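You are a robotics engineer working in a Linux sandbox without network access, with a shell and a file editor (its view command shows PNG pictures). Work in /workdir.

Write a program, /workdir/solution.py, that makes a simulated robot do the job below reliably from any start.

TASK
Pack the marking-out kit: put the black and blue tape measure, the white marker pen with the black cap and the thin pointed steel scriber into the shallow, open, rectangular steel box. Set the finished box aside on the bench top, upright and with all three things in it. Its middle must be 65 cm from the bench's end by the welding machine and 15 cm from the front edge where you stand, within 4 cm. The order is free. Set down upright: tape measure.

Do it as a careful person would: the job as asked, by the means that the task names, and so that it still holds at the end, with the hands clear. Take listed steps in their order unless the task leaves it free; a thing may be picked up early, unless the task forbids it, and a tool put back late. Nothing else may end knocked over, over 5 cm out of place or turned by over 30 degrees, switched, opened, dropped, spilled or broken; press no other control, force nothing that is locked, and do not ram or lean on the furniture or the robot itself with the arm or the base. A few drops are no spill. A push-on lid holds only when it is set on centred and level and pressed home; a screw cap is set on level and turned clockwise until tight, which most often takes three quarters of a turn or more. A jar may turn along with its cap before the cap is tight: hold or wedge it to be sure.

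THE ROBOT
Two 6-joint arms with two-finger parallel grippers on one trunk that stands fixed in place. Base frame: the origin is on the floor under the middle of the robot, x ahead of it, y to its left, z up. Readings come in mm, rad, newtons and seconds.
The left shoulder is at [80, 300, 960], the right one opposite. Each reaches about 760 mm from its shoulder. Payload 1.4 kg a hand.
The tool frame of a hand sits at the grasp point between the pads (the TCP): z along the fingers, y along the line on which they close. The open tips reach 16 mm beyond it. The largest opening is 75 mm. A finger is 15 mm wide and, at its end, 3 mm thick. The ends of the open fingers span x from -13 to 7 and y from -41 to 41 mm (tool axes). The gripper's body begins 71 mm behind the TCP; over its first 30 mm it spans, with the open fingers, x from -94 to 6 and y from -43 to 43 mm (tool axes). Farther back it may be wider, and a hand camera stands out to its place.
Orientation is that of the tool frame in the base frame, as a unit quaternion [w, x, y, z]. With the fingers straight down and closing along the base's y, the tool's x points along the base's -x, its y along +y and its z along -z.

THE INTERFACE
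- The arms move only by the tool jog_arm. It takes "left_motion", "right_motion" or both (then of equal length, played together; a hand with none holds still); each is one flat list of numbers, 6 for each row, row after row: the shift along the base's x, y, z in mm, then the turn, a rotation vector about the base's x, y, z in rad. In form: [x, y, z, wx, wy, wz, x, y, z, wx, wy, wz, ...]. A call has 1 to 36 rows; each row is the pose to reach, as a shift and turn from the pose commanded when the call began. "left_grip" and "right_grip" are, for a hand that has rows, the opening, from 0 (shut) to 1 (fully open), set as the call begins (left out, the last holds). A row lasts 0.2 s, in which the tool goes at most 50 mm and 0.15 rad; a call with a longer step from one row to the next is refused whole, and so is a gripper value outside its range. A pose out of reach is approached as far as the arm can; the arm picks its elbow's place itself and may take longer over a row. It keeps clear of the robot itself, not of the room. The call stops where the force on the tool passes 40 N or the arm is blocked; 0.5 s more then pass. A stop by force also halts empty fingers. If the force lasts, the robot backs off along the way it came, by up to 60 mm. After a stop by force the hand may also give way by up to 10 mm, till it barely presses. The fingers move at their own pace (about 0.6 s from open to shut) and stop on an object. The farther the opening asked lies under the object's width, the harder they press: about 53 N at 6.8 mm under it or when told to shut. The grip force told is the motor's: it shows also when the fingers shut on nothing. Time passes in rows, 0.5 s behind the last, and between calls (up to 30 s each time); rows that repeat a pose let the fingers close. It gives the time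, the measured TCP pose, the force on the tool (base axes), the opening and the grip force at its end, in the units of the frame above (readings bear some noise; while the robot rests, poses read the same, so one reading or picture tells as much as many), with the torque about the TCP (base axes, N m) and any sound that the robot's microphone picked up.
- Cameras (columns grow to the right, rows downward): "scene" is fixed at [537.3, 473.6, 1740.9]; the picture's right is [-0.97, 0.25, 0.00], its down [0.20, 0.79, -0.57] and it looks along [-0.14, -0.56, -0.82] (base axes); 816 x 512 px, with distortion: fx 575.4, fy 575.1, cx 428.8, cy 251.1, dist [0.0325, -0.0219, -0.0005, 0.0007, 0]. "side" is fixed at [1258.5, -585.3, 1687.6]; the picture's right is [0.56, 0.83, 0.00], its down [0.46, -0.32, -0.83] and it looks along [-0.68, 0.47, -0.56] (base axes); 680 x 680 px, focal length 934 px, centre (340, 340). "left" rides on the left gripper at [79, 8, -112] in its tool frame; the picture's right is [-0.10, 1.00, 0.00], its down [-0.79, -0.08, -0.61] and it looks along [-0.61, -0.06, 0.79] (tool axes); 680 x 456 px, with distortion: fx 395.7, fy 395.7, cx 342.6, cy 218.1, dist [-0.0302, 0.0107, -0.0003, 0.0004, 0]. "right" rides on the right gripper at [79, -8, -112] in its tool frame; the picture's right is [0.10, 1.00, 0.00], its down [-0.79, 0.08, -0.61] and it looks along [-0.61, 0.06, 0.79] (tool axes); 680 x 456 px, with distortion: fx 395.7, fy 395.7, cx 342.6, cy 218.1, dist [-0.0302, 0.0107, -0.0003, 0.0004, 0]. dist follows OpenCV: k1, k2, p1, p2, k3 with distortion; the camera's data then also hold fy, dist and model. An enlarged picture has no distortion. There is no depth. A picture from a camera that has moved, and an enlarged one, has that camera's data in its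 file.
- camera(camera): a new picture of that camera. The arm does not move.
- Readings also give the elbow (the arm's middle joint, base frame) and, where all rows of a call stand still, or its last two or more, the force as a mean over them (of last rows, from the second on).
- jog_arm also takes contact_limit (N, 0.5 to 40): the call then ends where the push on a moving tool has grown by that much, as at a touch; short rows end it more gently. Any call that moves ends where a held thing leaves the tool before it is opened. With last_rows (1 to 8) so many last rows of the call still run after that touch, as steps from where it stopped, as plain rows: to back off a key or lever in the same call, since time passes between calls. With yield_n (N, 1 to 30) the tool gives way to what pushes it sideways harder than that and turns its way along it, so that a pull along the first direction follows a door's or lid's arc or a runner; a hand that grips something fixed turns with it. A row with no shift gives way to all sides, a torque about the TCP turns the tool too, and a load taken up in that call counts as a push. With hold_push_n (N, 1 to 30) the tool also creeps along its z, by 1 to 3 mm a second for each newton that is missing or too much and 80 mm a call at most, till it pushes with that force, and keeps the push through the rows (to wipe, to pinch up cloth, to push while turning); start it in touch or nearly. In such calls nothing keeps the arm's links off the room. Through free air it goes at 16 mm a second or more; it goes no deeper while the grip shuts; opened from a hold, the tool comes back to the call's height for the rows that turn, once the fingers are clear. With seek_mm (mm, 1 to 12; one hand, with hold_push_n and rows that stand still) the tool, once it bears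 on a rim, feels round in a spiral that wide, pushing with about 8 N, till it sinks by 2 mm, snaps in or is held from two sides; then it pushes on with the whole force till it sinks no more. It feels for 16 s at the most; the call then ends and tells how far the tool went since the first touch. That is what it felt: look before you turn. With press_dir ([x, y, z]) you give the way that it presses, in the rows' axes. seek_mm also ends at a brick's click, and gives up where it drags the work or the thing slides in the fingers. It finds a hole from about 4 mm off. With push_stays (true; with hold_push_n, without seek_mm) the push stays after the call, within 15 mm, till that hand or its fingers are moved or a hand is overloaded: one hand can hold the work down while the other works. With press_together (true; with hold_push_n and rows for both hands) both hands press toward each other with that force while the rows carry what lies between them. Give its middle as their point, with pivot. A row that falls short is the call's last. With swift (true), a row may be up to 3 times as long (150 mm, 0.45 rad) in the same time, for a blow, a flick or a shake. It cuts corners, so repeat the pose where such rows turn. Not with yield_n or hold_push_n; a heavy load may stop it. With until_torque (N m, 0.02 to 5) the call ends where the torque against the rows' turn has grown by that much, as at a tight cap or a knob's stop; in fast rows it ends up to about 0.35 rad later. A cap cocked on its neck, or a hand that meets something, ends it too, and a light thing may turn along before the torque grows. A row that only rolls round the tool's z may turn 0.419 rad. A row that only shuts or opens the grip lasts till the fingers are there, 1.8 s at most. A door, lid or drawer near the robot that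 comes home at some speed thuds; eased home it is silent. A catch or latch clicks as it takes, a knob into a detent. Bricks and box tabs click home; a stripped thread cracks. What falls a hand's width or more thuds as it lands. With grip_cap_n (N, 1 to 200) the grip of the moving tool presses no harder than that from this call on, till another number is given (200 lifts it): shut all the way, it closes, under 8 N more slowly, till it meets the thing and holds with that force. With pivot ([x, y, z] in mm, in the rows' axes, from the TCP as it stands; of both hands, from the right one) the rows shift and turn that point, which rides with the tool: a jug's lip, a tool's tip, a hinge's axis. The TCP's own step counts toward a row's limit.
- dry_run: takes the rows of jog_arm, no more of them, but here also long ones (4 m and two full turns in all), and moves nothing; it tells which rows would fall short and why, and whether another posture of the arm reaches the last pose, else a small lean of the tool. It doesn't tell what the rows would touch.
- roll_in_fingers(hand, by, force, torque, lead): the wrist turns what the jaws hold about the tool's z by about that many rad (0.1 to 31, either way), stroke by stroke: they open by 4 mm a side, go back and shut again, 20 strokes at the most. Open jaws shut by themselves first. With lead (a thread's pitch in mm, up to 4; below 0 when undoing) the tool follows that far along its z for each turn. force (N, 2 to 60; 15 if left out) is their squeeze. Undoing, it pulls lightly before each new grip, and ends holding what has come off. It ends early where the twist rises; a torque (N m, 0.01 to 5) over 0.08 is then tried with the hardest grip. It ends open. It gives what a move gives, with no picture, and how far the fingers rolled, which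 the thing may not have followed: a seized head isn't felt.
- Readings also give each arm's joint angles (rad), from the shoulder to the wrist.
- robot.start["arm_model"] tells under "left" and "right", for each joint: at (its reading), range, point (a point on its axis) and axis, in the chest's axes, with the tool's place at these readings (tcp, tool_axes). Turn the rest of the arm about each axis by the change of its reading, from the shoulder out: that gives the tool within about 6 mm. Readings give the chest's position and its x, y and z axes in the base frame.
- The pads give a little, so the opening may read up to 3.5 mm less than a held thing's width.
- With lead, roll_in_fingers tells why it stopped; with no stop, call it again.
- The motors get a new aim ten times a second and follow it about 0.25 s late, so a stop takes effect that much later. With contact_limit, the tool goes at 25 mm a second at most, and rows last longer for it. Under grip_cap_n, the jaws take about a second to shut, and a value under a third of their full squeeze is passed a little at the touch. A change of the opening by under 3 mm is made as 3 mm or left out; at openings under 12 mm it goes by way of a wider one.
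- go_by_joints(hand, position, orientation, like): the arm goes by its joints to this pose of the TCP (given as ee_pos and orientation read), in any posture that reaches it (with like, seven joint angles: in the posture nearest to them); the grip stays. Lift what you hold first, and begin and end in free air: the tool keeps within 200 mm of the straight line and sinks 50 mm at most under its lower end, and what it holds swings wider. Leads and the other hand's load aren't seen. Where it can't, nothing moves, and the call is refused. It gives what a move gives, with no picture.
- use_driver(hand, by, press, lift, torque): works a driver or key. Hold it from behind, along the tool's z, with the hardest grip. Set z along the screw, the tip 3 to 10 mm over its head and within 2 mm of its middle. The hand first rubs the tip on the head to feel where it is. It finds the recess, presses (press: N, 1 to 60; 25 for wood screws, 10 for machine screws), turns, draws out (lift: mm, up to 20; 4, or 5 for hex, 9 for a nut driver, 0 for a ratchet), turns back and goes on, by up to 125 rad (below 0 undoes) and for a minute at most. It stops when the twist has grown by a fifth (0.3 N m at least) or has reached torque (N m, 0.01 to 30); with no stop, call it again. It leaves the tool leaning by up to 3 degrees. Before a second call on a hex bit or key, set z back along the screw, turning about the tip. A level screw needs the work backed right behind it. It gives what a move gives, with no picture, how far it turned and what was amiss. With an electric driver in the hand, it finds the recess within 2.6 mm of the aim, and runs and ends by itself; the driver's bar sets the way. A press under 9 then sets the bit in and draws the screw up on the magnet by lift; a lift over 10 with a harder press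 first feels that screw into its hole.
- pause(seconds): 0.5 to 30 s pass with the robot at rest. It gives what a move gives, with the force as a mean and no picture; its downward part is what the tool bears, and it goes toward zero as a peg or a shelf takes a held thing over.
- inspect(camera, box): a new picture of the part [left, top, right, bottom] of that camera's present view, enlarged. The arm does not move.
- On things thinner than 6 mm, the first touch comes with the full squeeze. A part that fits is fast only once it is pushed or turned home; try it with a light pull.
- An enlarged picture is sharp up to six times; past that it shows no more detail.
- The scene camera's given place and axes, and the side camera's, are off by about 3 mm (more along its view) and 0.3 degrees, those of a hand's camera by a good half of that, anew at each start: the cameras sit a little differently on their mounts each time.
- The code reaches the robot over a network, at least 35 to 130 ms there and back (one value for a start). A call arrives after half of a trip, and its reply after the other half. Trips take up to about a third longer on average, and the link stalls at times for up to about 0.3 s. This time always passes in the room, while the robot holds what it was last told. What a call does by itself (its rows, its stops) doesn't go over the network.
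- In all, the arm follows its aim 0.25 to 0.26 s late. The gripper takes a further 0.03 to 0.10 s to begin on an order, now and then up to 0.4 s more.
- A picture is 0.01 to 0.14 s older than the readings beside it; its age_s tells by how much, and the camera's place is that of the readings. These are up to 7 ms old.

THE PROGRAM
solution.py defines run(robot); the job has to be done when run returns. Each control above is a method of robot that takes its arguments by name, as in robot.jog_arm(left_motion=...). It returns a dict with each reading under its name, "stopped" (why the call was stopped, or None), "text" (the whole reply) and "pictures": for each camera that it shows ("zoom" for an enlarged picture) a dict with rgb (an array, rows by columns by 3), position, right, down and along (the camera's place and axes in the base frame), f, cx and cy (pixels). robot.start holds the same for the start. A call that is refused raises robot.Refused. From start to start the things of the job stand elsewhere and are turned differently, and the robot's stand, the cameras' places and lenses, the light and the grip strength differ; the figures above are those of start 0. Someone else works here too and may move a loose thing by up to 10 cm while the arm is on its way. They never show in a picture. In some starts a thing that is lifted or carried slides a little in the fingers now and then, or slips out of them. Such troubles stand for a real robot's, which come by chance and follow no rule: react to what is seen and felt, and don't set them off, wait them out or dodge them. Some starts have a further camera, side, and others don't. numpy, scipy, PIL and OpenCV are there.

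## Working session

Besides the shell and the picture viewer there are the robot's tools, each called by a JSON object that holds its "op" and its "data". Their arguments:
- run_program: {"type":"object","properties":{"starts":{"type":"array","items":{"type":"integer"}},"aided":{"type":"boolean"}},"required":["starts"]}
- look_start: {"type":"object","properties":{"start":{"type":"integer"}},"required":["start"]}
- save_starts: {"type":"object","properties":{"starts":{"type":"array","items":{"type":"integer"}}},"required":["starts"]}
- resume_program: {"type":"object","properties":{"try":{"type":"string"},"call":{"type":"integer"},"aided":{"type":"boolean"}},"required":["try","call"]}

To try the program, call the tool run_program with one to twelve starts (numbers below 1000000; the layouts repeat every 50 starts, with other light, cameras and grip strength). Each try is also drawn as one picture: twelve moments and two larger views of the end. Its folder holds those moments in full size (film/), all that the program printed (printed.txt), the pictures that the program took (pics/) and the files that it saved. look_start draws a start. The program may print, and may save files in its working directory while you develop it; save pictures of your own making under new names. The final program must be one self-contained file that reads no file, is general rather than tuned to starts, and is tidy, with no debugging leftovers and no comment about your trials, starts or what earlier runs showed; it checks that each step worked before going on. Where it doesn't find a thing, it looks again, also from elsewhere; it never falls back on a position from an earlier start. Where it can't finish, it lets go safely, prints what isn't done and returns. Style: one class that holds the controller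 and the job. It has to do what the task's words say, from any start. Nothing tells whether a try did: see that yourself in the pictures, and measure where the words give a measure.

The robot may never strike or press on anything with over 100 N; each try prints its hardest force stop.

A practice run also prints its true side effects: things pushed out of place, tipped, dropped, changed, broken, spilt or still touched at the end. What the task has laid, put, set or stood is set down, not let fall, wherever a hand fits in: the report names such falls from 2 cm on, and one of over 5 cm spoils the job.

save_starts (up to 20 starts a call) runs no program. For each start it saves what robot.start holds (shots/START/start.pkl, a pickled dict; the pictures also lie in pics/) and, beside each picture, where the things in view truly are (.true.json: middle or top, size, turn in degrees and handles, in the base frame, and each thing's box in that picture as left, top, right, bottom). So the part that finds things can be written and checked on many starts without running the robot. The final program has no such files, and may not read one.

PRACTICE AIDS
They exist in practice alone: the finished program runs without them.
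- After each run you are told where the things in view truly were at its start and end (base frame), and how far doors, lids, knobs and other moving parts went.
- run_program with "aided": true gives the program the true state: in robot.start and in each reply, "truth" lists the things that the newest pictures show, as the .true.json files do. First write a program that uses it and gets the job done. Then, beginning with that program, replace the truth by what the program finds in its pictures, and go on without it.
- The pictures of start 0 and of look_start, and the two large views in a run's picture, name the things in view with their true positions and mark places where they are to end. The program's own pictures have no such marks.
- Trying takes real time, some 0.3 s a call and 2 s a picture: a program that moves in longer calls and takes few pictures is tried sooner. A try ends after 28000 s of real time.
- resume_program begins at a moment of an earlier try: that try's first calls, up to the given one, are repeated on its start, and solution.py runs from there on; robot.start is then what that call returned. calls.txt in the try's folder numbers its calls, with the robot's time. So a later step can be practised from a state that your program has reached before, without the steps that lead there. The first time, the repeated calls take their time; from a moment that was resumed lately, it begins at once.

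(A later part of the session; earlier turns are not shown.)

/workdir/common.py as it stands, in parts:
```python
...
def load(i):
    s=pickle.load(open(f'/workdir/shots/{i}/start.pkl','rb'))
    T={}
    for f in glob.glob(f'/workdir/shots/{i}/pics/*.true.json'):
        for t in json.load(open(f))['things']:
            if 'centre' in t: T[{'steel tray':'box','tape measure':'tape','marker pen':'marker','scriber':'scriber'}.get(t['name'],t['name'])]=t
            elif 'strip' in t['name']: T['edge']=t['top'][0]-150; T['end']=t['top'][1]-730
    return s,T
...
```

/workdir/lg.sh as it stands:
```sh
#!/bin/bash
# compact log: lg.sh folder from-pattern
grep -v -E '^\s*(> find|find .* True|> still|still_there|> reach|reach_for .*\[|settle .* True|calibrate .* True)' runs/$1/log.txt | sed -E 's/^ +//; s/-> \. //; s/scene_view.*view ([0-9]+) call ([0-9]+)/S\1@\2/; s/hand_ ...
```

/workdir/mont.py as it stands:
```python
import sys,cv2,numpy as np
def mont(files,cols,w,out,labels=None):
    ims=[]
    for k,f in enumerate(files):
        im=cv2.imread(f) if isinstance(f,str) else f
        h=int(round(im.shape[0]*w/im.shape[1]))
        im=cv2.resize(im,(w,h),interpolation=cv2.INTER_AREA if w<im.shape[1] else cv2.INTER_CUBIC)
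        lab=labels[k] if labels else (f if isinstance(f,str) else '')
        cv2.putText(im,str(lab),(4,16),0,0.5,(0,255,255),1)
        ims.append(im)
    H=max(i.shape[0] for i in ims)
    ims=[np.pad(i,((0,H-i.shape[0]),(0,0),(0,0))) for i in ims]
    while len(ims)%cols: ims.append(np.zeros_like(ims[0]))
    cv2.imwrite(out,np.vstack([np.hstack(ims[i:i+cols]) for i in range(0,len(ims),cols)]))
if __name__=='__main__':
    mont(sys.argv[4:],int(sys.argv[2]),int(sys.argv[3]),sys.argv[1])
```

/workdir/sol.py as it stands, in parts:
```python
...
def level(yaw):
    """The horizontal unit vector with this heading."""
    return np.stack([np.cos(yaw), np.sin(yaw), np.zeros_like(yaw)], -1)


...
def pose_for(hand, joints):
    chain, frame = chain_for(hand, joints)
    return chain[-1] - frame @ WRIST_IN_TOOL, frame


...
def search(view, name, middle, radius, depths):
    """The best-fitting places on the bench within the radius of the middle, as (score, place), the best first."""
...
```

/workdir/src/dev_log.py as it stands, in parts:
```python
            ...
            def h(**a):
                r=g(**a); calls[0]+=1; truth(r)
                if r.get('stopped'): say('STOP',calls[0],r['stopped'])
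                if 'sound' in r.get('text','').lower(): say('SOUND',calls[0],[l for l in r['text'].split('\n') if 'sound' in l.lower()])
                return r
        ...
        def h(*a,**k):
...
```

```bash
cd /workdir; ./lg.sh 017_start175 'pack scriber' 560 | head -24
```

```text
> pack scriber call 30|S19@31|c box r130 0.84 0.71 0.62 [565.5, 10.1, 1.7] err [-6.0, -1.0, -0.0] z915|S20@32|c scriber r130 0.86 0.72 0.40 [617.4, 323.1, 4.2] err [-3.0, 2.0, -0.0] z905|S21@33|c tape r130 0.92 0.74f 0.73 rival 0.74 [595.9, -239.6, 1.8] err [-3.0, -1.0, 2.0] z933|S22@34|c marker r130 0.72 0.66 0.51 [742.9, 48.0, 5.9] err [-0.0, 1.0, 0.0] z909
plan scriber 903.00 [617.4, 323.1, 4.2] cost 2.7 left pick 0.8 tilt 46 ahead -10 open 42 put [582.5, 43.6, 2.0]
> carry scriber . call 34|Hl23@36|Hl24@38|refined scriber 0.69 [-12.3, -15.0, 0.0]|grip left 42.00 -> True F [-1.1, 1.4, 0.3] open 42.1 call 39|touch [-1.03, 0.62, 5.13] F [3.2, -2.4, 5.6]|grip left 0.00 -> True F [-4.0, 0.3, 2.6] open 8.4 call 52|Hl25@56|refined box 0.60 [-1.3, 7.7, 0.4]|S26@57|refined box 0.83 [0.0, 0.0, -0.4]|touch [2.36, -4.45, 3.37] F [5.0, -0.4, 6.8]|set_down -> True |grip left 21.00 -> True F [1.9, -1.3, 4.9] open 21.3 call 62|carry scriber -> None |S27@66|c box r130 0.85 0.71 0.71 [565.0, 9.4, 1.7] err [-5.0, -2.0, -0.0] z915|Hl2
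> pack marker call 68|S29@70|c box r130 0.85 0.71 0.61 [565.0, 9.4, 1.7] err [-5.0, -2.0, -0.0] z915|S30@71|c marker r130 0.73 0.66 0.50 [742.9, 48.0, 5.9] err [-0.0, 1.0, 0.0] z909|S31@72|c tape r130 0.92 0.74f 0.72 rival 0.74 [595.8, -239.1, 1.8] err [-3.0, -0.0, 1.0] z933
plan marker 903.00 [742.9, 48.0, 5.9] cost 6.4 left pick 4.3 tilt 50 ahead -55 open 64 put [554.2, 27.9, 5.1]
> carry marker . call 72|Hl32@74|calibrate left -> False [0.5, -10.3, 11.3, -9.3, -2.5, -5.1]|Hl33@76|refined marker -0.02 [-4.5, -10.3, -14.4]|S34@77|refined marker 0.73 [0.0, 0.0, 0.0]|grip left 64.00 -> True F [-0.6, -0.4, -0.6] open 64.0 call 78
STOP 87 stopped in row 6 (left hand): the arm was blocked (hand on something outside); the commanded pose is now the measured one|settle left -> False miss [18.5, -7.5, 48.3]|reach_for left marker 64.00 -> None |carry marker -> None |S35@92|c box r130 0.85 0.71 0.61 [564.9, 10.0, 1.7] err [-5.0, -1.0, -0.0] z915|S36@93|c marker r130 0.73 0.66 0.50 [742.9, 48.0, 5.9] err [-0.0, 1.0, 0.0] z909|S37@94|c tape r130 0.92 0.73 0.71f rival 0.71 [595.9, -239.6, 1.8] err [-3.0, -1.0, 2.0] z933
plan marker 903.00 [742.9, 48.0, 5.9] cost 6.4 left pick 4.3 tilt 50 ahead -55 open 64 put [554.1, 28.5, 5.1]
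> carry marker . call 94|Hl38@96|calibrate left -> False [0.6, -9.4, 12.7, -8.5, -2.9, -4.9]|Hl39@98|refined marker 0.16 [-3.3, -7.9, -2.1]|S40@99|refined marker 0.72 [0.0, 0.0, 0.0]|grip left 64.00 -> True F [4.9, -2.9, 0.1] open 64.0 call 100|settle left -> False miss [7.3, -2.7, 14.7]|reach_for left marker 64.00 -> None |carry marker -> None |S41@115|c box r130 0.86 0.72 0.59 [562.1, 15.6, 1.7] err [-5.0, -0.0, -0.0] z915|S42@116|c marker r130 0.73 0.65 0.48 [742.9, 48.0, 5.9] err [-0.0, 1.0, 0.0] z909|S43@117|c tape r130 0.92 0.74f 0.72 rival 0.74 [5
plan marker 903.00 [742.9, 48.0, 5.9] cost 6.5 left pick 4.3 tilt 50 ahead -55 open 64 put [551.2, 34.0, 5.1]
> carry marker . call 117|Hl44@119|calibrate left -> False [0.5, -10.4, 12.4, -9.4, -2.6, -5.0]|Hl45@121|refined marker -0.01 [-9.1, 0.0, -13.1]|S46@122|refined marker 0.72 [0.0, 0.0, 0.0]|grip left 64.00 -> True F [2.8, -1.4, 0.5] open 64.0 call 123
STOP 130 stopped in row 5 (left hand): the arm was blocked (hand on something outside); the commanded pose is now the measured one|settle left -> False miss [13.8, -6.0, 39.3]|settle left -> False miss [-2.2, 1.2, -22.9]|reach_for left marker 64.00 -> None |carry marker -> None |S47@138|c box r130 0.87 0.76 0.74 [578.5, 14.2, 1.8] err [-5.0, -1.0, -0.0] z915|S48@139|c marker r130 0.73 0.66 0.60 [742.9, 48.0, 5.9] err [-0.0, 1.0, 0.0] z909|S49@140|c tape r130 0.92 0.74f 0.73 rival 0.74 [595.9, -239.6, 1.8] err [-3.0, -1.0, 2.0] z933
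plan marker 903.00 [742.9, 48.0, 5.9] cost 6.4 left pick 4.3 tilt 50 ahead -55 open 64 put [544.6, 26.5, 5.0]
> carry marker . call 140|Hl50@142|calibrate left -> False [0.6, -10.1, 13.0, -9.0, -2.7, -5.0]|Hl51@144|refined marker 0.03 [-8.0, 19.8, -17.9]|S52@145|refined marker 0.71 [0.0, 0.0, 0.0]|grip left 64.00 -> True F [5.5, -2.3, 0.3] open 64.0 call 146
STOP 155 stopped in row 6 (left hand): the arm was blocked (hand on something outside); the commanded pose is now the measured one|settle left -> False miss [6.1, -5.9, 40.9]|reach_for left marker 64.00 -> None |carry marker -> None |S53@159|c box r130 0.86 0.86 0.72 [589.4, 10.2, 1.9] err [-6.0, 0.0, 0.0] z915|S54@160|c marker r130 0.72 0.65 0.59 [742.9, 48.0, 5.9] err [-0.0, 1.0, 0.0] z909|S55@161|c tape r130 0.92 0.74f 0.72 rival 0.74 [595.8, -239.1, 1.8] err [-3.0, -0.0, 2.0] z933
plan marker 903.00 [742.9, 48.0, 5.9] cost 8.0 left pick 5.8 tilt 50 ahead -55 open 64 put [554.8, 20.5, 5.0]
> carry marker . call 161|Hl56@163|calibrate left -> False [-0.2, -9.4, 11.9, -10.3, -2.4, -3.2]|Hl57@165|refined marker 0.01 [-8.2, -15.7, -14.4]|S58@166|refined marker 0.71 [0.0, 0.0, 0.0]|grip left 64.00 -> True F [2.8, -1.1, -0.2] open 64.0 call 167|settle left -> False miss [9.6, -5.1, 26.3]|reach_for left marker 64.00 -> None |carry marker -> None |S59@182|c box r130 0.84 0.83 0.73 [583.3, 10.4, 1.9] err [-6.0, -1.0, -1.0] z915|S60@183|c marker r130 0.72 0.59 0.47 [742.9, 48.0, 5.9] err [-0.0, 1.0, 0.0] z909|S61@184|c tape r130 0.92 0.73 0.71f riva
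plan marker 903.00 [742.9, 48.0, 5.9] cost 8.0 left pick 5.8 tilt 50 ahead -55 open 64 put [548.4, 19.2, 5.1]
> carry marker . call 184|Hl62@186|calibrate left -> False [0.6, -9.2, 13.0, -8.2, -2.6, -4.8]|Hl63@188|refined marker 0.00 [-30.1, -1.7, -17.9]|S64@189|refined marker 0.71 [0.0, 0.0, 0.0]|grip left 64.00 -> True F [6.1, -1.8, 0.4] open 64.0 call 190|settle left -> False miss [7.4, -2.3, 20.8]|reach_for left marker 64.00 -> None |carry marker -> None |S65@205|c box r130 0.84 0.83 0.72 [582.2, 10.0, 1.9] err [-6.0, -1.0, -0.0] z915|S66@206|c marker r130 0.73 0.66 0.55 [742.9, 48.0, 5.9] err [-0.0, 1.0, 0.0] z909|S67@207|c tape r130 0.92 0.73 0.71f rival 0
plan marker 903.00 [742.9, 48.0, 5.9] cost 8.0 left pick 5.8 tilt 50 ahead -55 open 64 put [547.2, 18.6, 5.1]
> carry marker . call 207|Hl68@209|calibrate left -> False [-0.1, -8.4, 11.9, -9.0, -2.5, -2.8]|Hl69@211|refined marker 0.05 [0.9, 15.0, -17.9]|S70@212|refined marker 0.74 [0.0, 0.0, 0.0]|grip left 64.00 -> True F [1.1, -0.1, 0.1] open 64.0 call 213|settle left -> False miss [4.7, -1.7, 9.4]|reach_for left marker 64.00 -> None |carry marker -> None |S71@229|c box r130 0.84 0.81 0.73 [582.9, 9.4, 1.9] err [-5.0, -2.0, 0.0] z915|S72@230|c marker r130 0.72 0.66 0.57 [742.9, 48.0, 5.9] err [-0.0, 1.0, 0.0] z909|S73@231|c tape r130 0.92 0.74f 0.72 rival 0.74 
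plan marker 903.00 [742.9, 48.0, 5.9] cost 8.0 left pick 5.8 tilt 50 ahead -55 open 64 put [547.8, 17.8, 5.1]
> carry marker . call 231|Hl74@233|calibrate left -> False [0.4, -9.7, 11.5, -8.7, -2.5, -4.8]|Hl75@235|refined marker 0.03 [-2.4, -9.1, -16.5]|S76@236|refined marker 0.72 [0.0, 0.0, 0.0]|grip left 64.00 -> True F [-0.1, 0.8, 0.1] open 64.0 call 237
STOP 245 stopped in row 6 (left hand): the arm was blocked (hand on something outside); the commanded pose is now the measured one|settle left -> False miss [16.0, -7.0, 32.1]|reach_for left marker 64.00 -> None |carry marker -> None |S77@252|c box r130 0.84 0.84 0.72 [582.3, 10.3, 1.9] err [-6.0, -1.0, -0.0] z915|S78@253|c marker r130 0.73 0.65 0.57 [742.9, 48.0, 5.9] err [-0.0, 1.0, 0.0] z909|S79@254|c tape r130 0.92 0.74f 0.72 rival 0.74 [595.8, -239.1, 1.8] err [-3.0, -0.0, 1.0] z933
```

```bash
cd /workdir; grep -A1 'calibrate left' runs/017_start175/log.txt | grep -v '^--' | paste - - | sed -E 's/ +/ /g; s/hand_view left -> . //' | awk 'NR<14||NR>30' | cut -c1-110; grep -E '^ *survey' runs/017_*/log.txt | cut -c15-; sed -n '/^survey/,/pack scriber/p' runs/017_start166/log.txt | grep -E 'candidates|view' | sed -E 's/ +/ /g' | cut -c1-150 | head -30; python3 vw.py 3 520 017_start166:15,16,17,39,42,43 017_start175:5,6,23,24,28,32
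```

```text
 calibrate left -> True [0.7, -2.7, 1.4, -0.4, -1.8, -4.2]	 view 5 call 9
 calibrate left -> True [1.0, -4.2, 4.6, -1.4, -2.2, -4.7]	 view 6 call 11
 calibrate left -> True [2.5, -5.2, 6.3, -3.2, -2.8, -3.3]	 view 23 call 36
 calibrate left -> True [1.0, -7.5, 11.9, -7.4, -2.7, -4.8]	 view 24 call 38
 calibrate left -> True [1.1, -7.5, 12.3, -8.1, -2.2, -4.1]	 view 25 call 56
 calibrate left -> True [0.1, -7.9, 12.7, -7.4, -3.1, -5.3]	 view 28 call 68
 calibrate left -> True [0.5, -10.3, 11.3, -9.3, -2.5, -5.1]	 view 32 call 74
 calibrate left -> False [0.5, -10.3, 11.3, -9.3, -2.5, -5.1]	 view 33 call 76
 calibrate left -> True [0.6, -9.4, 12.7, -8.5, -2.9, -4.9]	 view 38 call 96
 calibrate left -> False [0.6, -9.4, 12.7, -8.5, -2.9, -4.9]	 view 39 call 98
 calibrate left -> True [0.5, -10.4, 12.4, -9.4, -2.6, -5.0]	 view 44 call 119
 calibrate left -> False [0.5, -10.4, 12.4, -9.4, -2.6, -5.0]	 view 45 call 121
 calibrate left -> True [0.6, -10.1, 13.0, -9.0, -2.7, -5.0]	 view 50 call 142
 calibrate left -> True [0.7, -11.0, 13.6, -10.0, -2.3, -5.0]	 view 120 call 416
 calibrate left -> False [0.7, -11.0, 13.6, -10.0, -2.3, -5.0]	 view 121 call 418
 calibrate left -> True [0.4, -10.4, 14.0, -9.6, -2.4, -4.8]	 view 125 call 443
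 calibrate left -> False [0.4, -10.4, 14.0, -9.6, -2.4, -4.8]	 view 126 call 445
 calibrate left -> True [0.6, -9.5, 14.7, -8.9, -2.4, -5.0]	 view 130 call 466
 calibrate left -> False [0.6, -9.5, 14.7, -8.9, -2.4, -5.0]	 view 131 call 468
 calibrate left -> True [0.3, -9.3, 14.2, -9.1, -2.0, -4.9]	 view 135 call 491
 calibrate left -> True [0.5, -8.2, 13.1, -8.3, -2.3, -4.7]	 view 136 call 493
 calibrate left -> False [0.5, -8.2, 13.1, -8.3, -2.3, -4.7]	 view 138 call 509
152/log.txt: survey -> True front 461.00 goal [611.0, -206.0] true [610.0, -200.0]
155/log.txt: survey -> True front 463.00 goal [613.0, -110.0] true [610.0, -100.0]
156/log.txt: survey -> True front 465.00 goal [615.0, -104.0] true [610.0, -100.0]
161/log.txt: survey -> True front 459.00 goal [609.0, -206.0] true [610.0, -200.0]
166/log.txt: survey -> True front 461.00 goal [611.0, -200.0] true [610.0, -200.0]
167/log.txt: survey -> True front 469.00 goal [619.0, -226.0] true [610.0, -200.0]
170/log.txt: survey -> True front 515.00 goal [665.0, -145.0] true [660.0, -150.0]
175/log.txt: survey -> True front 505.00 goal [655.0, -153.0] true [660.0, -150.0]
182/log.txt: survey -> True front 457.00 goal [607.0, -196.0] true [610.0, -200.0]
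183/log.txt: survey -> True front 465.00 goal [615.0, -101.0] true [610.0, -100.0]
189/log.txt: survey -> True front 469.00 goal [619.0, -226.0] true [610.0, -200.0]
7/log.txt: survey -> True front 467.00 goal [617.0, -92.0] true [610.0, -100.0]
```

View /workdir/v/a.png

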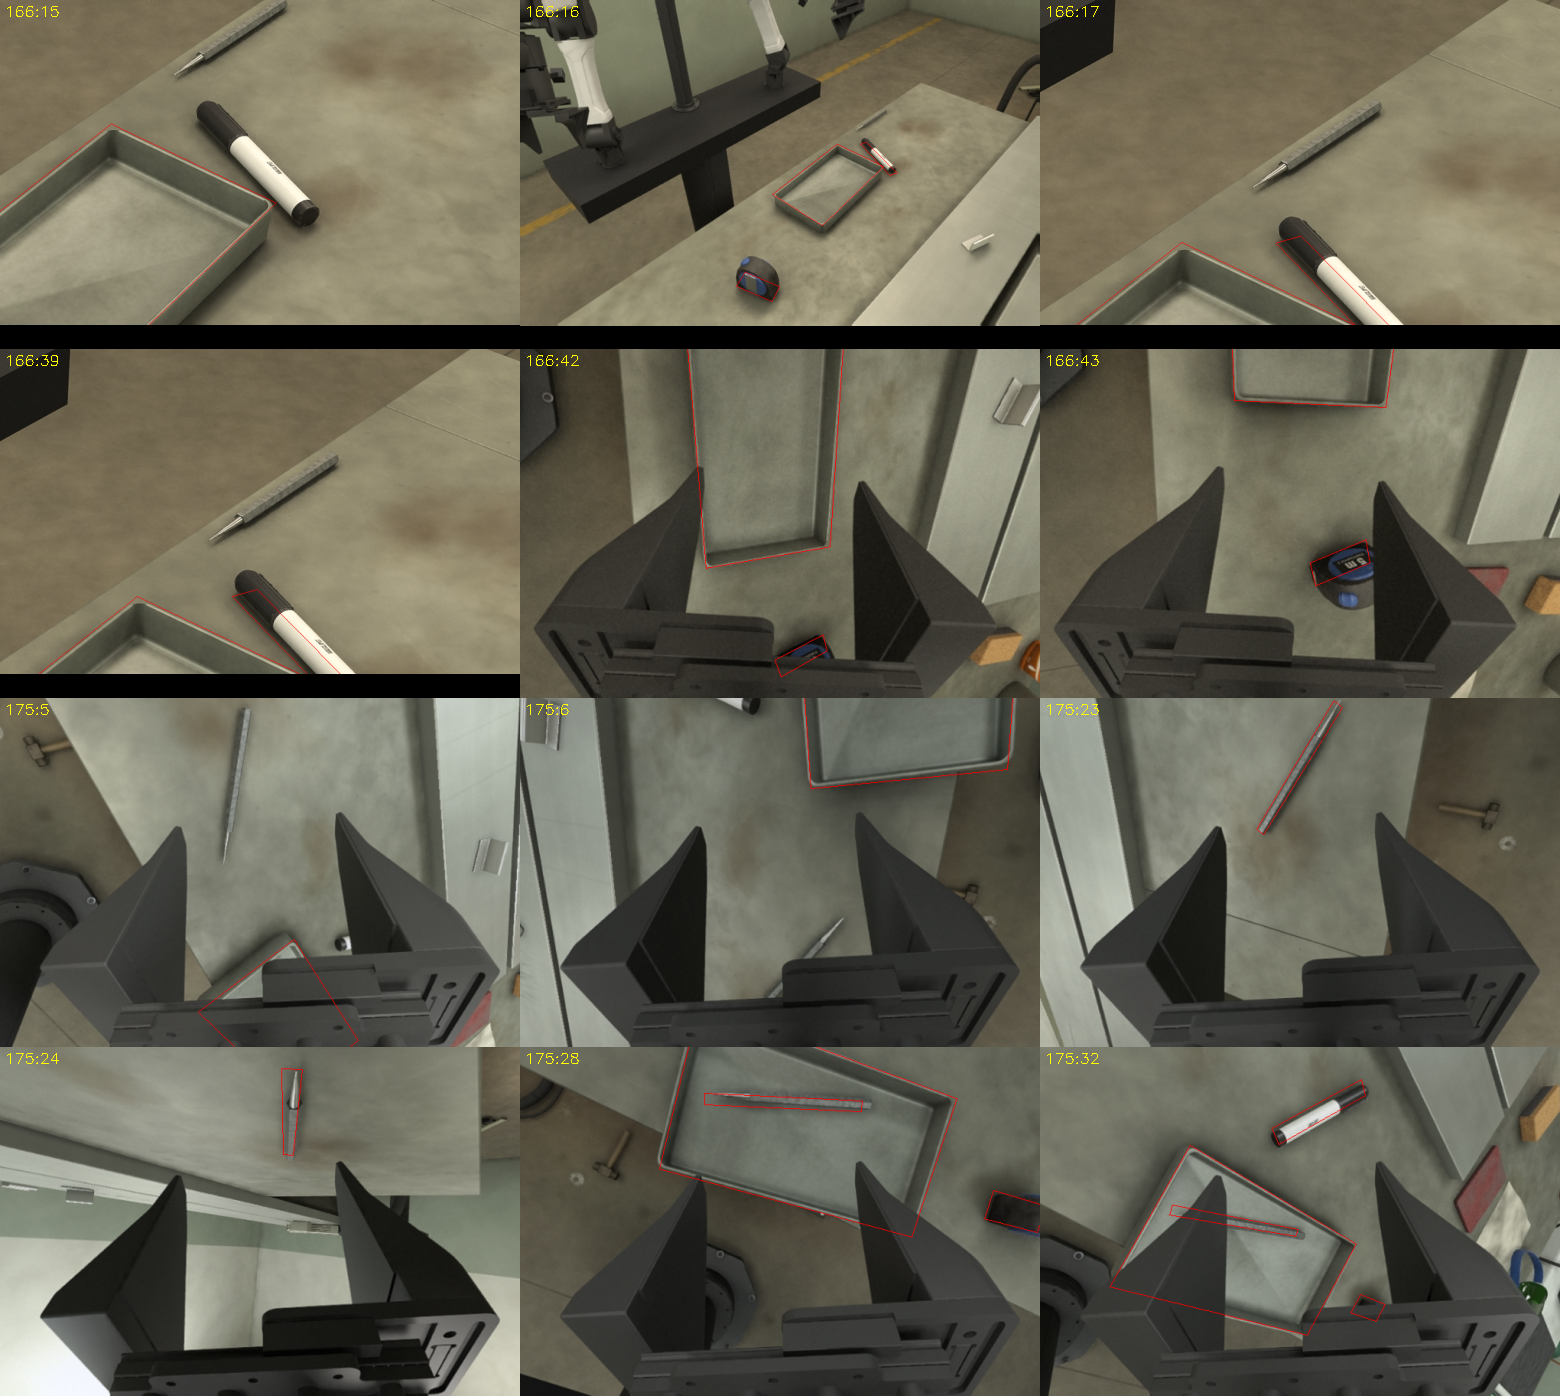

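```bash
cd /workdir; sed -n '/carry marker . call 72/,/carry marker ->/p' runs/017_start175/log.txt | cut -c1-170; grep -nE '^ *(7[5-9]|8[0-9])\b' runs/017_start175/calls.txt | cut -c1-260; grep -E 'plan marker|set_down|holds|open (1[0-9]|0)\.' runs/017_start175/log.txt | sed -E 's/ +/ /g' | cut -c1-140| tail -8; python3 vw.py 2 640 017_start175:33,34,39,41
```

```text
   > carry marker . call 72
     > reach_for left marker [-0.34, 1.07, 0.66, 0.52, 0.04, -0.3] 64.00 call 72
       calibrate left -> True [0.5, -10.3, 11.3, -9.3, -2.5, -5.1]
       hand_view left -> . view 32 call 74
       > still_there left marker call 75
         calibrate left -> False [0.5, -10.3, 11.3, -9.3, -2.5, -5.1]
         hand_view left -> . view 33 call 76
         refined marker -0.02 [-4.5, -10.3, -14.4]
         scene_view [742.9, 48.0, 5.9] 97.50 -> . view 34 call 77
         refined marker 0.73 [0.0, 0.0, 0.0]
       still_there left marker -> [0.0, 0.0, 0.0] 
       grip left 64.00 -> True F [-0.6, -0.4, -0.6] open 64.0 call 78
       settle left -> True miss [0.24, -0.03, 1.98]
       STOP 87 stopped in row 6 (left hand): the arm was blocked (hand on something outside); the commanded pose is now the measured one
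       settle left -> False miss [18.5, -7.5, 48.3]
       settle left -> True miss [0.98, -0.63, 4.42]
     reach_for left marker 64.00 -> None 
   carry marker -> None 
75:75 183.1 s jog_arm
76:76 183.2 s camera
77:77 183.4 s inspect
78:78 185.3 s jog_arm
79:79 186.7 s jog_arm
80:80 188.2 s jog_arm
81:81 189.6 s jog_arm
82:82 191.0 s jog_arm
83:83 193.3 s jog_arm
84:84 194.7 s jog_arm
85:85 196.7 s jog_arm
86:86 198.6 s jog_arm
87:87 201.1 s jog_arm
88:88 203.1 s jog_arm
89:89 205.0 s jog_arm
 grip right 18.00 -> True F [5.4, 3.6, -0.7] open 17.8 call 381
 plan marker 903.00 [742.9, 48.0, 5.9] -> . cost 6.1 left pick 3.5 tilt 50 ahead -55 open 64 put [636.5, -125.6, 5.3]
 plan marker 903.00 [742.9, 48.0, 5.9] -> . cost 6.1 left pick 3.5 tilt 50 ahead -55 open 64 put [636.6, -125.7, 5.3]
 plan marker 903.00 [742.9, 48.0, 5.9] -> . cost 6.1 left pick 3.5 tilt 50 ahead -55 open 64 put [636.5, -126.6, 5.3]
 plan marker 903.00 [742.9, 48.0, 5.9] -> . cost 6.1 left pick 3.5 tilt 50 ahead -55 open 64 put [637.1, -126.4, 5.3]
 plan marker 903.00 [742.9, 48.0, 5.9] -> . cost 6.1 left pick 3.5 tilt 50 ahead -55 open 64 put [636.7, -126.6, 5.3]
 grip left 0.00 -> True F [-5.5, 2.0, 5.1] open 15.4 call 505
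 set_down -> True 
```

View /workdir/v/a.png

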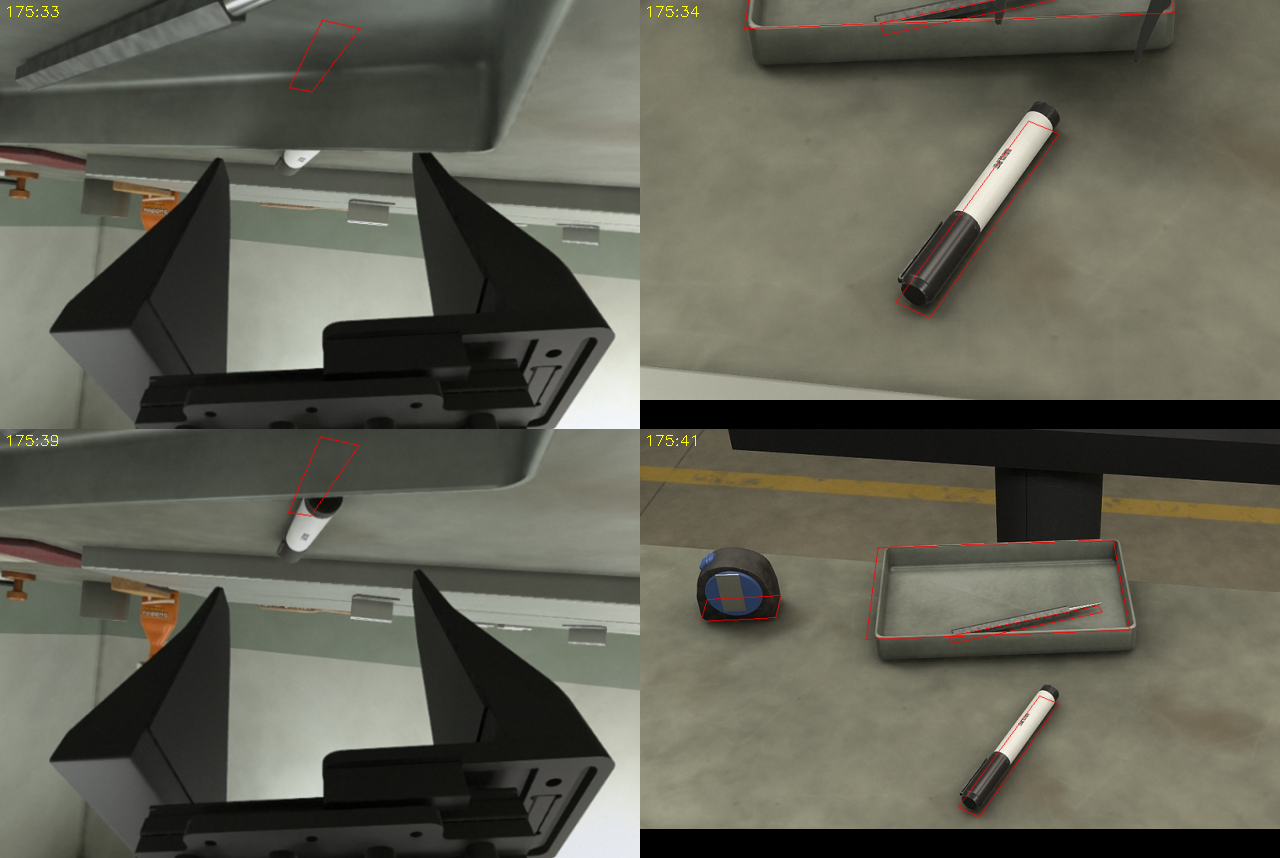

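View /workdir/runs/017_start175/film.png

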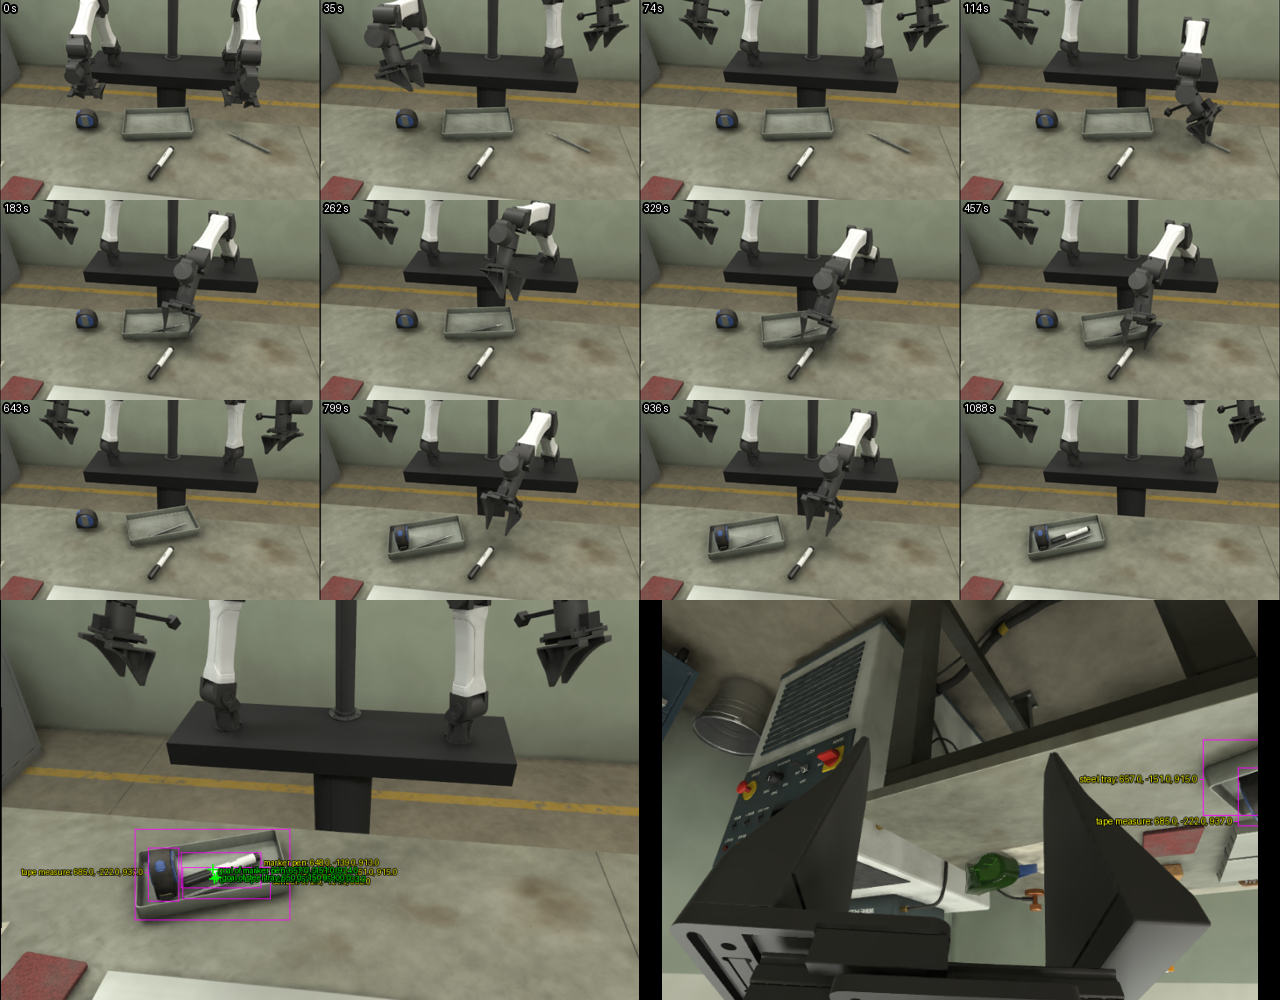

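```bash
cd /workdir; cat > h4.py <<'EOF'
from sol import *
import glob,os,re,sys
R=[]
for p in sorted(q for pat in sys.argv[1:] for q in glob.glob(f'runs/{pat}/log.txt')):
    off={}; q=None; row=[]
    for l in open(p):
        m=re.search(r'calibrate (\w+) -> (\w+) (\[.*\])',l)
        if m: off[m[1]]=np.radians(eval(m[3])); cal=m[2]
        m=re.search(r'^\s*reach_for (\w+) (scriber|marker) .*-> (\[.*\])',l)
        if m: h,q=m[1],np.array(eval(m[3]))
        m=re.search(r'touch \[(.*?)\]',l)
        if m and q is not None:
            t=eval(m[1]); d=pose_for(h,q)[0]-pose_for(h,q-off[h])[0]; r=d@level(q[0])
            row.append('%s%s r%+3.0f z%+3.0f true%+3.0f'%(h[0],cal[0],r,d[2],d[2]-t[2])); R.append((d[2],d[2]-t[2],cal=='True')); q=None; o=off[h]
    if row: print(p[5:8],p[14:-8].ljust(3),' | '.join(row[:3]),np.degrees(o).round().astype(int))
R=np.array(R); print(R.mean(0),R.std(0),np.corrcoef(R[:,:2].T)[0,1],(R[:,0]-R[:,1]).std())
EOF
python3 h4.py '013*' '016*' '017*'; head -30 c4.py; ls -la c*.py k*.py
```

```text
013 104 lT r -6 z +3 true +2 | lT r -7 z+11 true +6 | lT r -3 z +6 true +1 [ 2 -2  3 -2 -2  3]
013 108 lT r -4 z -6 true -3 | lT r +0 z-13 true -6 [-1  3 -4  3  0  2]
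013 109 lT r +4 z -1 true -0 | rT r-13 z-10 true-10 [-2  0  0  3  2  3]
013 110 lT r -2 z -6 true -2 | lT r -5 z-11 true -8 [ 0  3 -3  4  1  0]
013 111 lT r +0 z +9 true +6 | lF r +3 z+15 true +9 [ 0 -2  1 -1  1  0]
013 114 lT r -3 z +0 true -1 | lT r -4 z -2 true -2 [ 1  0  0  1 -2  1]
013 3   lT r -5 z -8 true -6 | lT r -7 z-14 true -8 [ 0  2 -2  4  1 -1]
013 7   lT r+11 z -4 true +0 | lF r +3 z-13 true +1 | rF r +5 z+17 true +9 [-1 -1  0 -2  2  4]
016 104 lT r -6 z +4 true +2 | lT r -7 z+10 true +6 [ 0 -3  3 -1  0  1]
016 110 lT r -2 z -7 true -2 | lT r -3 z-12 true -7 [ 0  3 -4  4  1  0]
016 111 lT r +1 z+11 true +7 | lF r +3 z+17 true+10 [ 0 -2  1 -1  1  0]
016 120 lT r -4 z +0 true +0 | lT r -5 z -2 true -1 [ 1  0  0  2 -2 -1]
016 121 lT r -6 z -7 true -4 | lT r -8 z -3 true -2 [ 1  2 -2  3 -1 -3]
016 122 lT r +2 z -4 true -3 | lT r +2 z -5 true -2 [ 1  3 -4  3  2 -2]
016 3   lT r -5 z -9 true -6 | lT r -7 z-13 true -9 [ 1  2 -2  4 -1 -1]
016 7   lT r+10 z -3 true +0 | lF r +1 z-12 true +1 [ 2  3 -4  2  0  0]
017 152 lT r +2 z -6 true -3 | lT r +1 z-11 true -6 [ 0  3 -4  3 -1  0]
017 155 lT r +3 z -4 true -2 | lT r +3 z -9 true -3 [ 0  3 -4  2  0 -2]
017 156 lT r +5 z +7 true +8 | lT r +5 z +3 true +4 [ 0 -1  2 -3  0  2]
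017 161 lT r -3 z+12 true +7 | lF r -1 z+15 true+10 | rF r +2 z +6 true -1 [-1 -1  1 -1  1 -4]
017 166 lT r -3 z +1 true +1 | lT r -6 z -2 true +1 | rT r -3 z -3 true -2 [ 0  1 -2  2  0  0]
017 167 lT r +4 z-13 true-11 | lF r +4 z-30 true-19 [  1   8 -10   8  -1   5]
017 170 lT r +2 z -3 true -1 | lT r +0 z -5 true -1 [ 1  3 -5  4 -2  0]
017 175 lT r -5 z +8 true +2 | lF r +0 z+28 true-39 | lT r +1 z+23 true+12 [ 0 -8 13 -8 -2 -5]
017 182 lT r -7 z -4 true -4 | lF r -7 z -3 true -6 [ 1  0  0  3 -2  1]
017 183 lT r +6 z +2 true +0 | lT r +3 z+17 true+14 [-1 -5  8 -7  1  1]
017 189 lT r +3 z +1 true +0 | lT r +5 z -2 true -2 [-1  2 -3  0  2 -2]
017 7   lT r+10 z -4 true +1 | lT r +4 z -4 true -1 [ 1  2 -4  2  0  0]
[-0.37422732 -0.91976578  0.84615385] [10.04087786  7.45691041  0.36080121] 0.44299070534893215 9.491461106743703
from c2 import *
out=pickle.load(open('cal.pkl','rb'))
for st in [0,3,6]:
  for h in ['left','right']:
    D=[o for o in out if o[0]==st and o[1]==h and o[5][-1][1]>=40]
    q=np.array([o[2] for o in D]); P,R=pose_for(h,q)
    Rt=np.array([turn(o[3][:3]) for o in D])@R; Pt=P+np.array([o[4] for o in D])
    for mode in [0,1,2]:
        def res(v):
            qq=q+v[:6]
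            if mode==2:
                r=np.hypot(P[:,0]-60,P[:,1]-300*SIDE[h])/400-1
                qq=qq+np.c_[0*r,v[12]*r,v[13]*(np.sin(q[:,1]+q[:,2])-1),v[14]*np.sin(q[:,1:4].sum(1)),0*r,0*r]
            P2,R2=pose_for(h,qq)
            if mode>=1: P2=P2+v[6:9]; R2=turn(v[9:12])@R2
            return np.r_[((P2-Pt)/2).ravel(),(np.degrees(Rotation.from_matrix(R2@Rt.transpose(0,2,1)).as_rotvec())/.4).ravel(),v[:6]/.05,v[6:9]/6,v[9:12]/.006,v[12:]/.03]
        f=least_squares(res,np.zeros(15),x_scale=[.01]*6+[3]*3+[.01]*6); n=len(D)*3
        print(st,h,len(D),mode,'off',np.degrees(f.x[:6]),'shift',f.x[6:9],np.degrees(f.x[9:]),'rms mm',(2*f.fun[:n].reshape(-1,3).std(0)),'deg',(.4*np.sqrt((f.fun[n:2*n]**2).mean())).round(2))
-rw-r--r-- 1 agent agent  604 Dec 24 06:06 c1.py
-rw-r--r-- 1 agent agent 2219 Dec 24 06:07 c2.py
-rw-r--r-- 1 agent agent 4046 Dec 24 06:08 c3.py
-rw-r--r-- 1 agent agent 1109 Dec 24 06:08 c4.py
-rw-r--r-- 1 agent agent 1419 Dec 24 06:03 common.py
-rw-r--r-- 1 agent agent  619 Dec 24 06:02 k1.py
-rw-r--r-- 1 agent agent 1065 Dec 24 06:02 k2.py
-rw-r--r-- 1 agent agent  444 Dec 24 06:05 k3.py
-rw-r--r-- 1 agent agent 2262 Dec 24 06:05 kin.py
```

```bash
cd /workdir; ls runs/017_start175/pics | head -12; ls runs/017_start175/pics | wc -l; cat runs/017_start175/pics/$(ls runs/017_start175/pics | grep left.json | sed -n 2p); echo; cat common.py; python3 -c "
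from common import load
s,T=load(25); print([k for k in s]); import pprint; pprint.pprint(s['arm_model']['left'],width=200,compact=True)"
```

```text
000_left.json
000_left.png
000_right.json
000_right.png
000_scene.json
000_scene.png
000_side.json
000_side.png
004_scene.json
004_scene.png
005_zoom.json
005_zoom.png
312
{"position": [560.3, 369.7, 1197.2], "right": [0.8626, -0.4036, 0.3051], "down": [-0.4845, -0.8325, 0.2684], "along": [0.1456, -0.3793, -0.9137], "f": 395.7, "cx": 342.6, "cy": 218.1, "fy": 395.7, "dist": [-0.0302, 0.0107, -0.0003, 0.0004, 0], "model": "radial", "age_s": 0.026}
import pickle,json,glob,numpy as np,os,cv2
from scipy.spatial.transform import Rotation as Rot
def load(i):
    s=pickle.load(open(f'/workdir/shots/{i}/start.pkl','rb'))
    T={}
    for f in glob.glob(f'/workdir/shots/{i}/pics/*.true.json'):
        for t in json.load(open(f))['things']:
            if 'centre' in t: T[{'steel tray':'box','tape measure':'tape','marker pen':'marker','scriber':'scriber'}.get(t['name'],t['name'])]=t
            elif 'strip' in t['name']: T['edge']=t['top'][0]-150; T['end']=t['top'][1]-730
    return s,T
def loadpic(path):
    p=json.load(open(path.replace('.png','.json')))
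    for k in ['position','right','down','along','dist']:
        if k in p: p[k]=np.array(p[k],float)
    p['rgb']=cv2.imread(path)[:,:,::-1].copy()
    return p
def project(p,X):
    d=np.asarray(X,float)-p['position']
    z=d@p['along']; z=np.maximum(z,1e-3)
    x=(d@p['right'])/z; y=(d@p['down'])/z
    if 'dist' in p:
        k1,k2,p1,p2,_=p['dist']; r2=np.minimum(x*x+y*y,2.0); g=1+k1*r2+k2*r2*r2
        x,y=x*g+2*p1*x*y+p2*(r2+2*x*x), y*g+p1*(r2+2*y*y)+2*p2*x*y
    return np.stack([p['cx']+p['f']*x,p['cy']+p.get('fy',p['f'])*y],-1)
def top(p,x0,x1,y0,y1,z=900,step=2):
    X,Y=np.meshgrid(np.arange(x0,x1,step),np.arange(y0,y1,step),indexing='ij')
    uv=project(p,np.stack([X,Y,np.full(X.shape,z)],-1)).astype(np.float32)
    return cv2.remap(p['rgb'],uv[...,0]-.5,uv[...,1]-.5,cv2.INTER_LINEAR)
['stopped', 'text', 't', 'left_ee_pos', 'left_orientation', 'left_ft_force', 'left_wrist_torque', 'left_opening', 'left_gripper_force', 'left_joint angles', 'left_elbow', 'right_ee_pos', 'right_orientation', 'right_ft_force', 'right_wrist_torque', 'right_opening', 'right_gripper_force', 'right_joint angles', 'right_elbow', 'chest position', 'chest axes', 'pictures', 'arm_model']
{'at': [0.00332, 0.46426, 0.0, 1.61234, 1.0849, 1.56416, -0.00628],
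 'axis': [[0.0, 0.0, -1.0], [0.0034, 1.0, 0.0], [0.0, 0.0, 0.0], [0.0034, 1.0, 0.0], [0.0034, 1.0, 0.0], [0.9998, -0.0034, -0.0199], [0.0199, 0.0066, 0.9998]],
 'point': [[60.0, 300.0, -40.9], [80.0, 299.9, 0.0], [80.0, 299.9, 0.0], [198.2, 299.5, 236.1], [441.6, 298.7, 169.9], [479.6, 298.6, 95.1], [439.4, 298.5, 60.6]],
 'range': [[-2.58309, 3.01942], [-1.53589, 2.05949], [0.0, 0.0], [0.03491, 3.05433], [-1.53589, 1.53589], [0.03491, 3.10669], [-2.05949, 2.05949]],
 'slides': [False, False, False, False, False, False, False],
 'tcp': [392.8, 298.0, -69.5],
 'tool_axes': [[-0.9998, 0.0097, 0.0198], [0.0096, 0.9999, -0.0068], [-0.0199, -0.0066, -0.9998]]}
```

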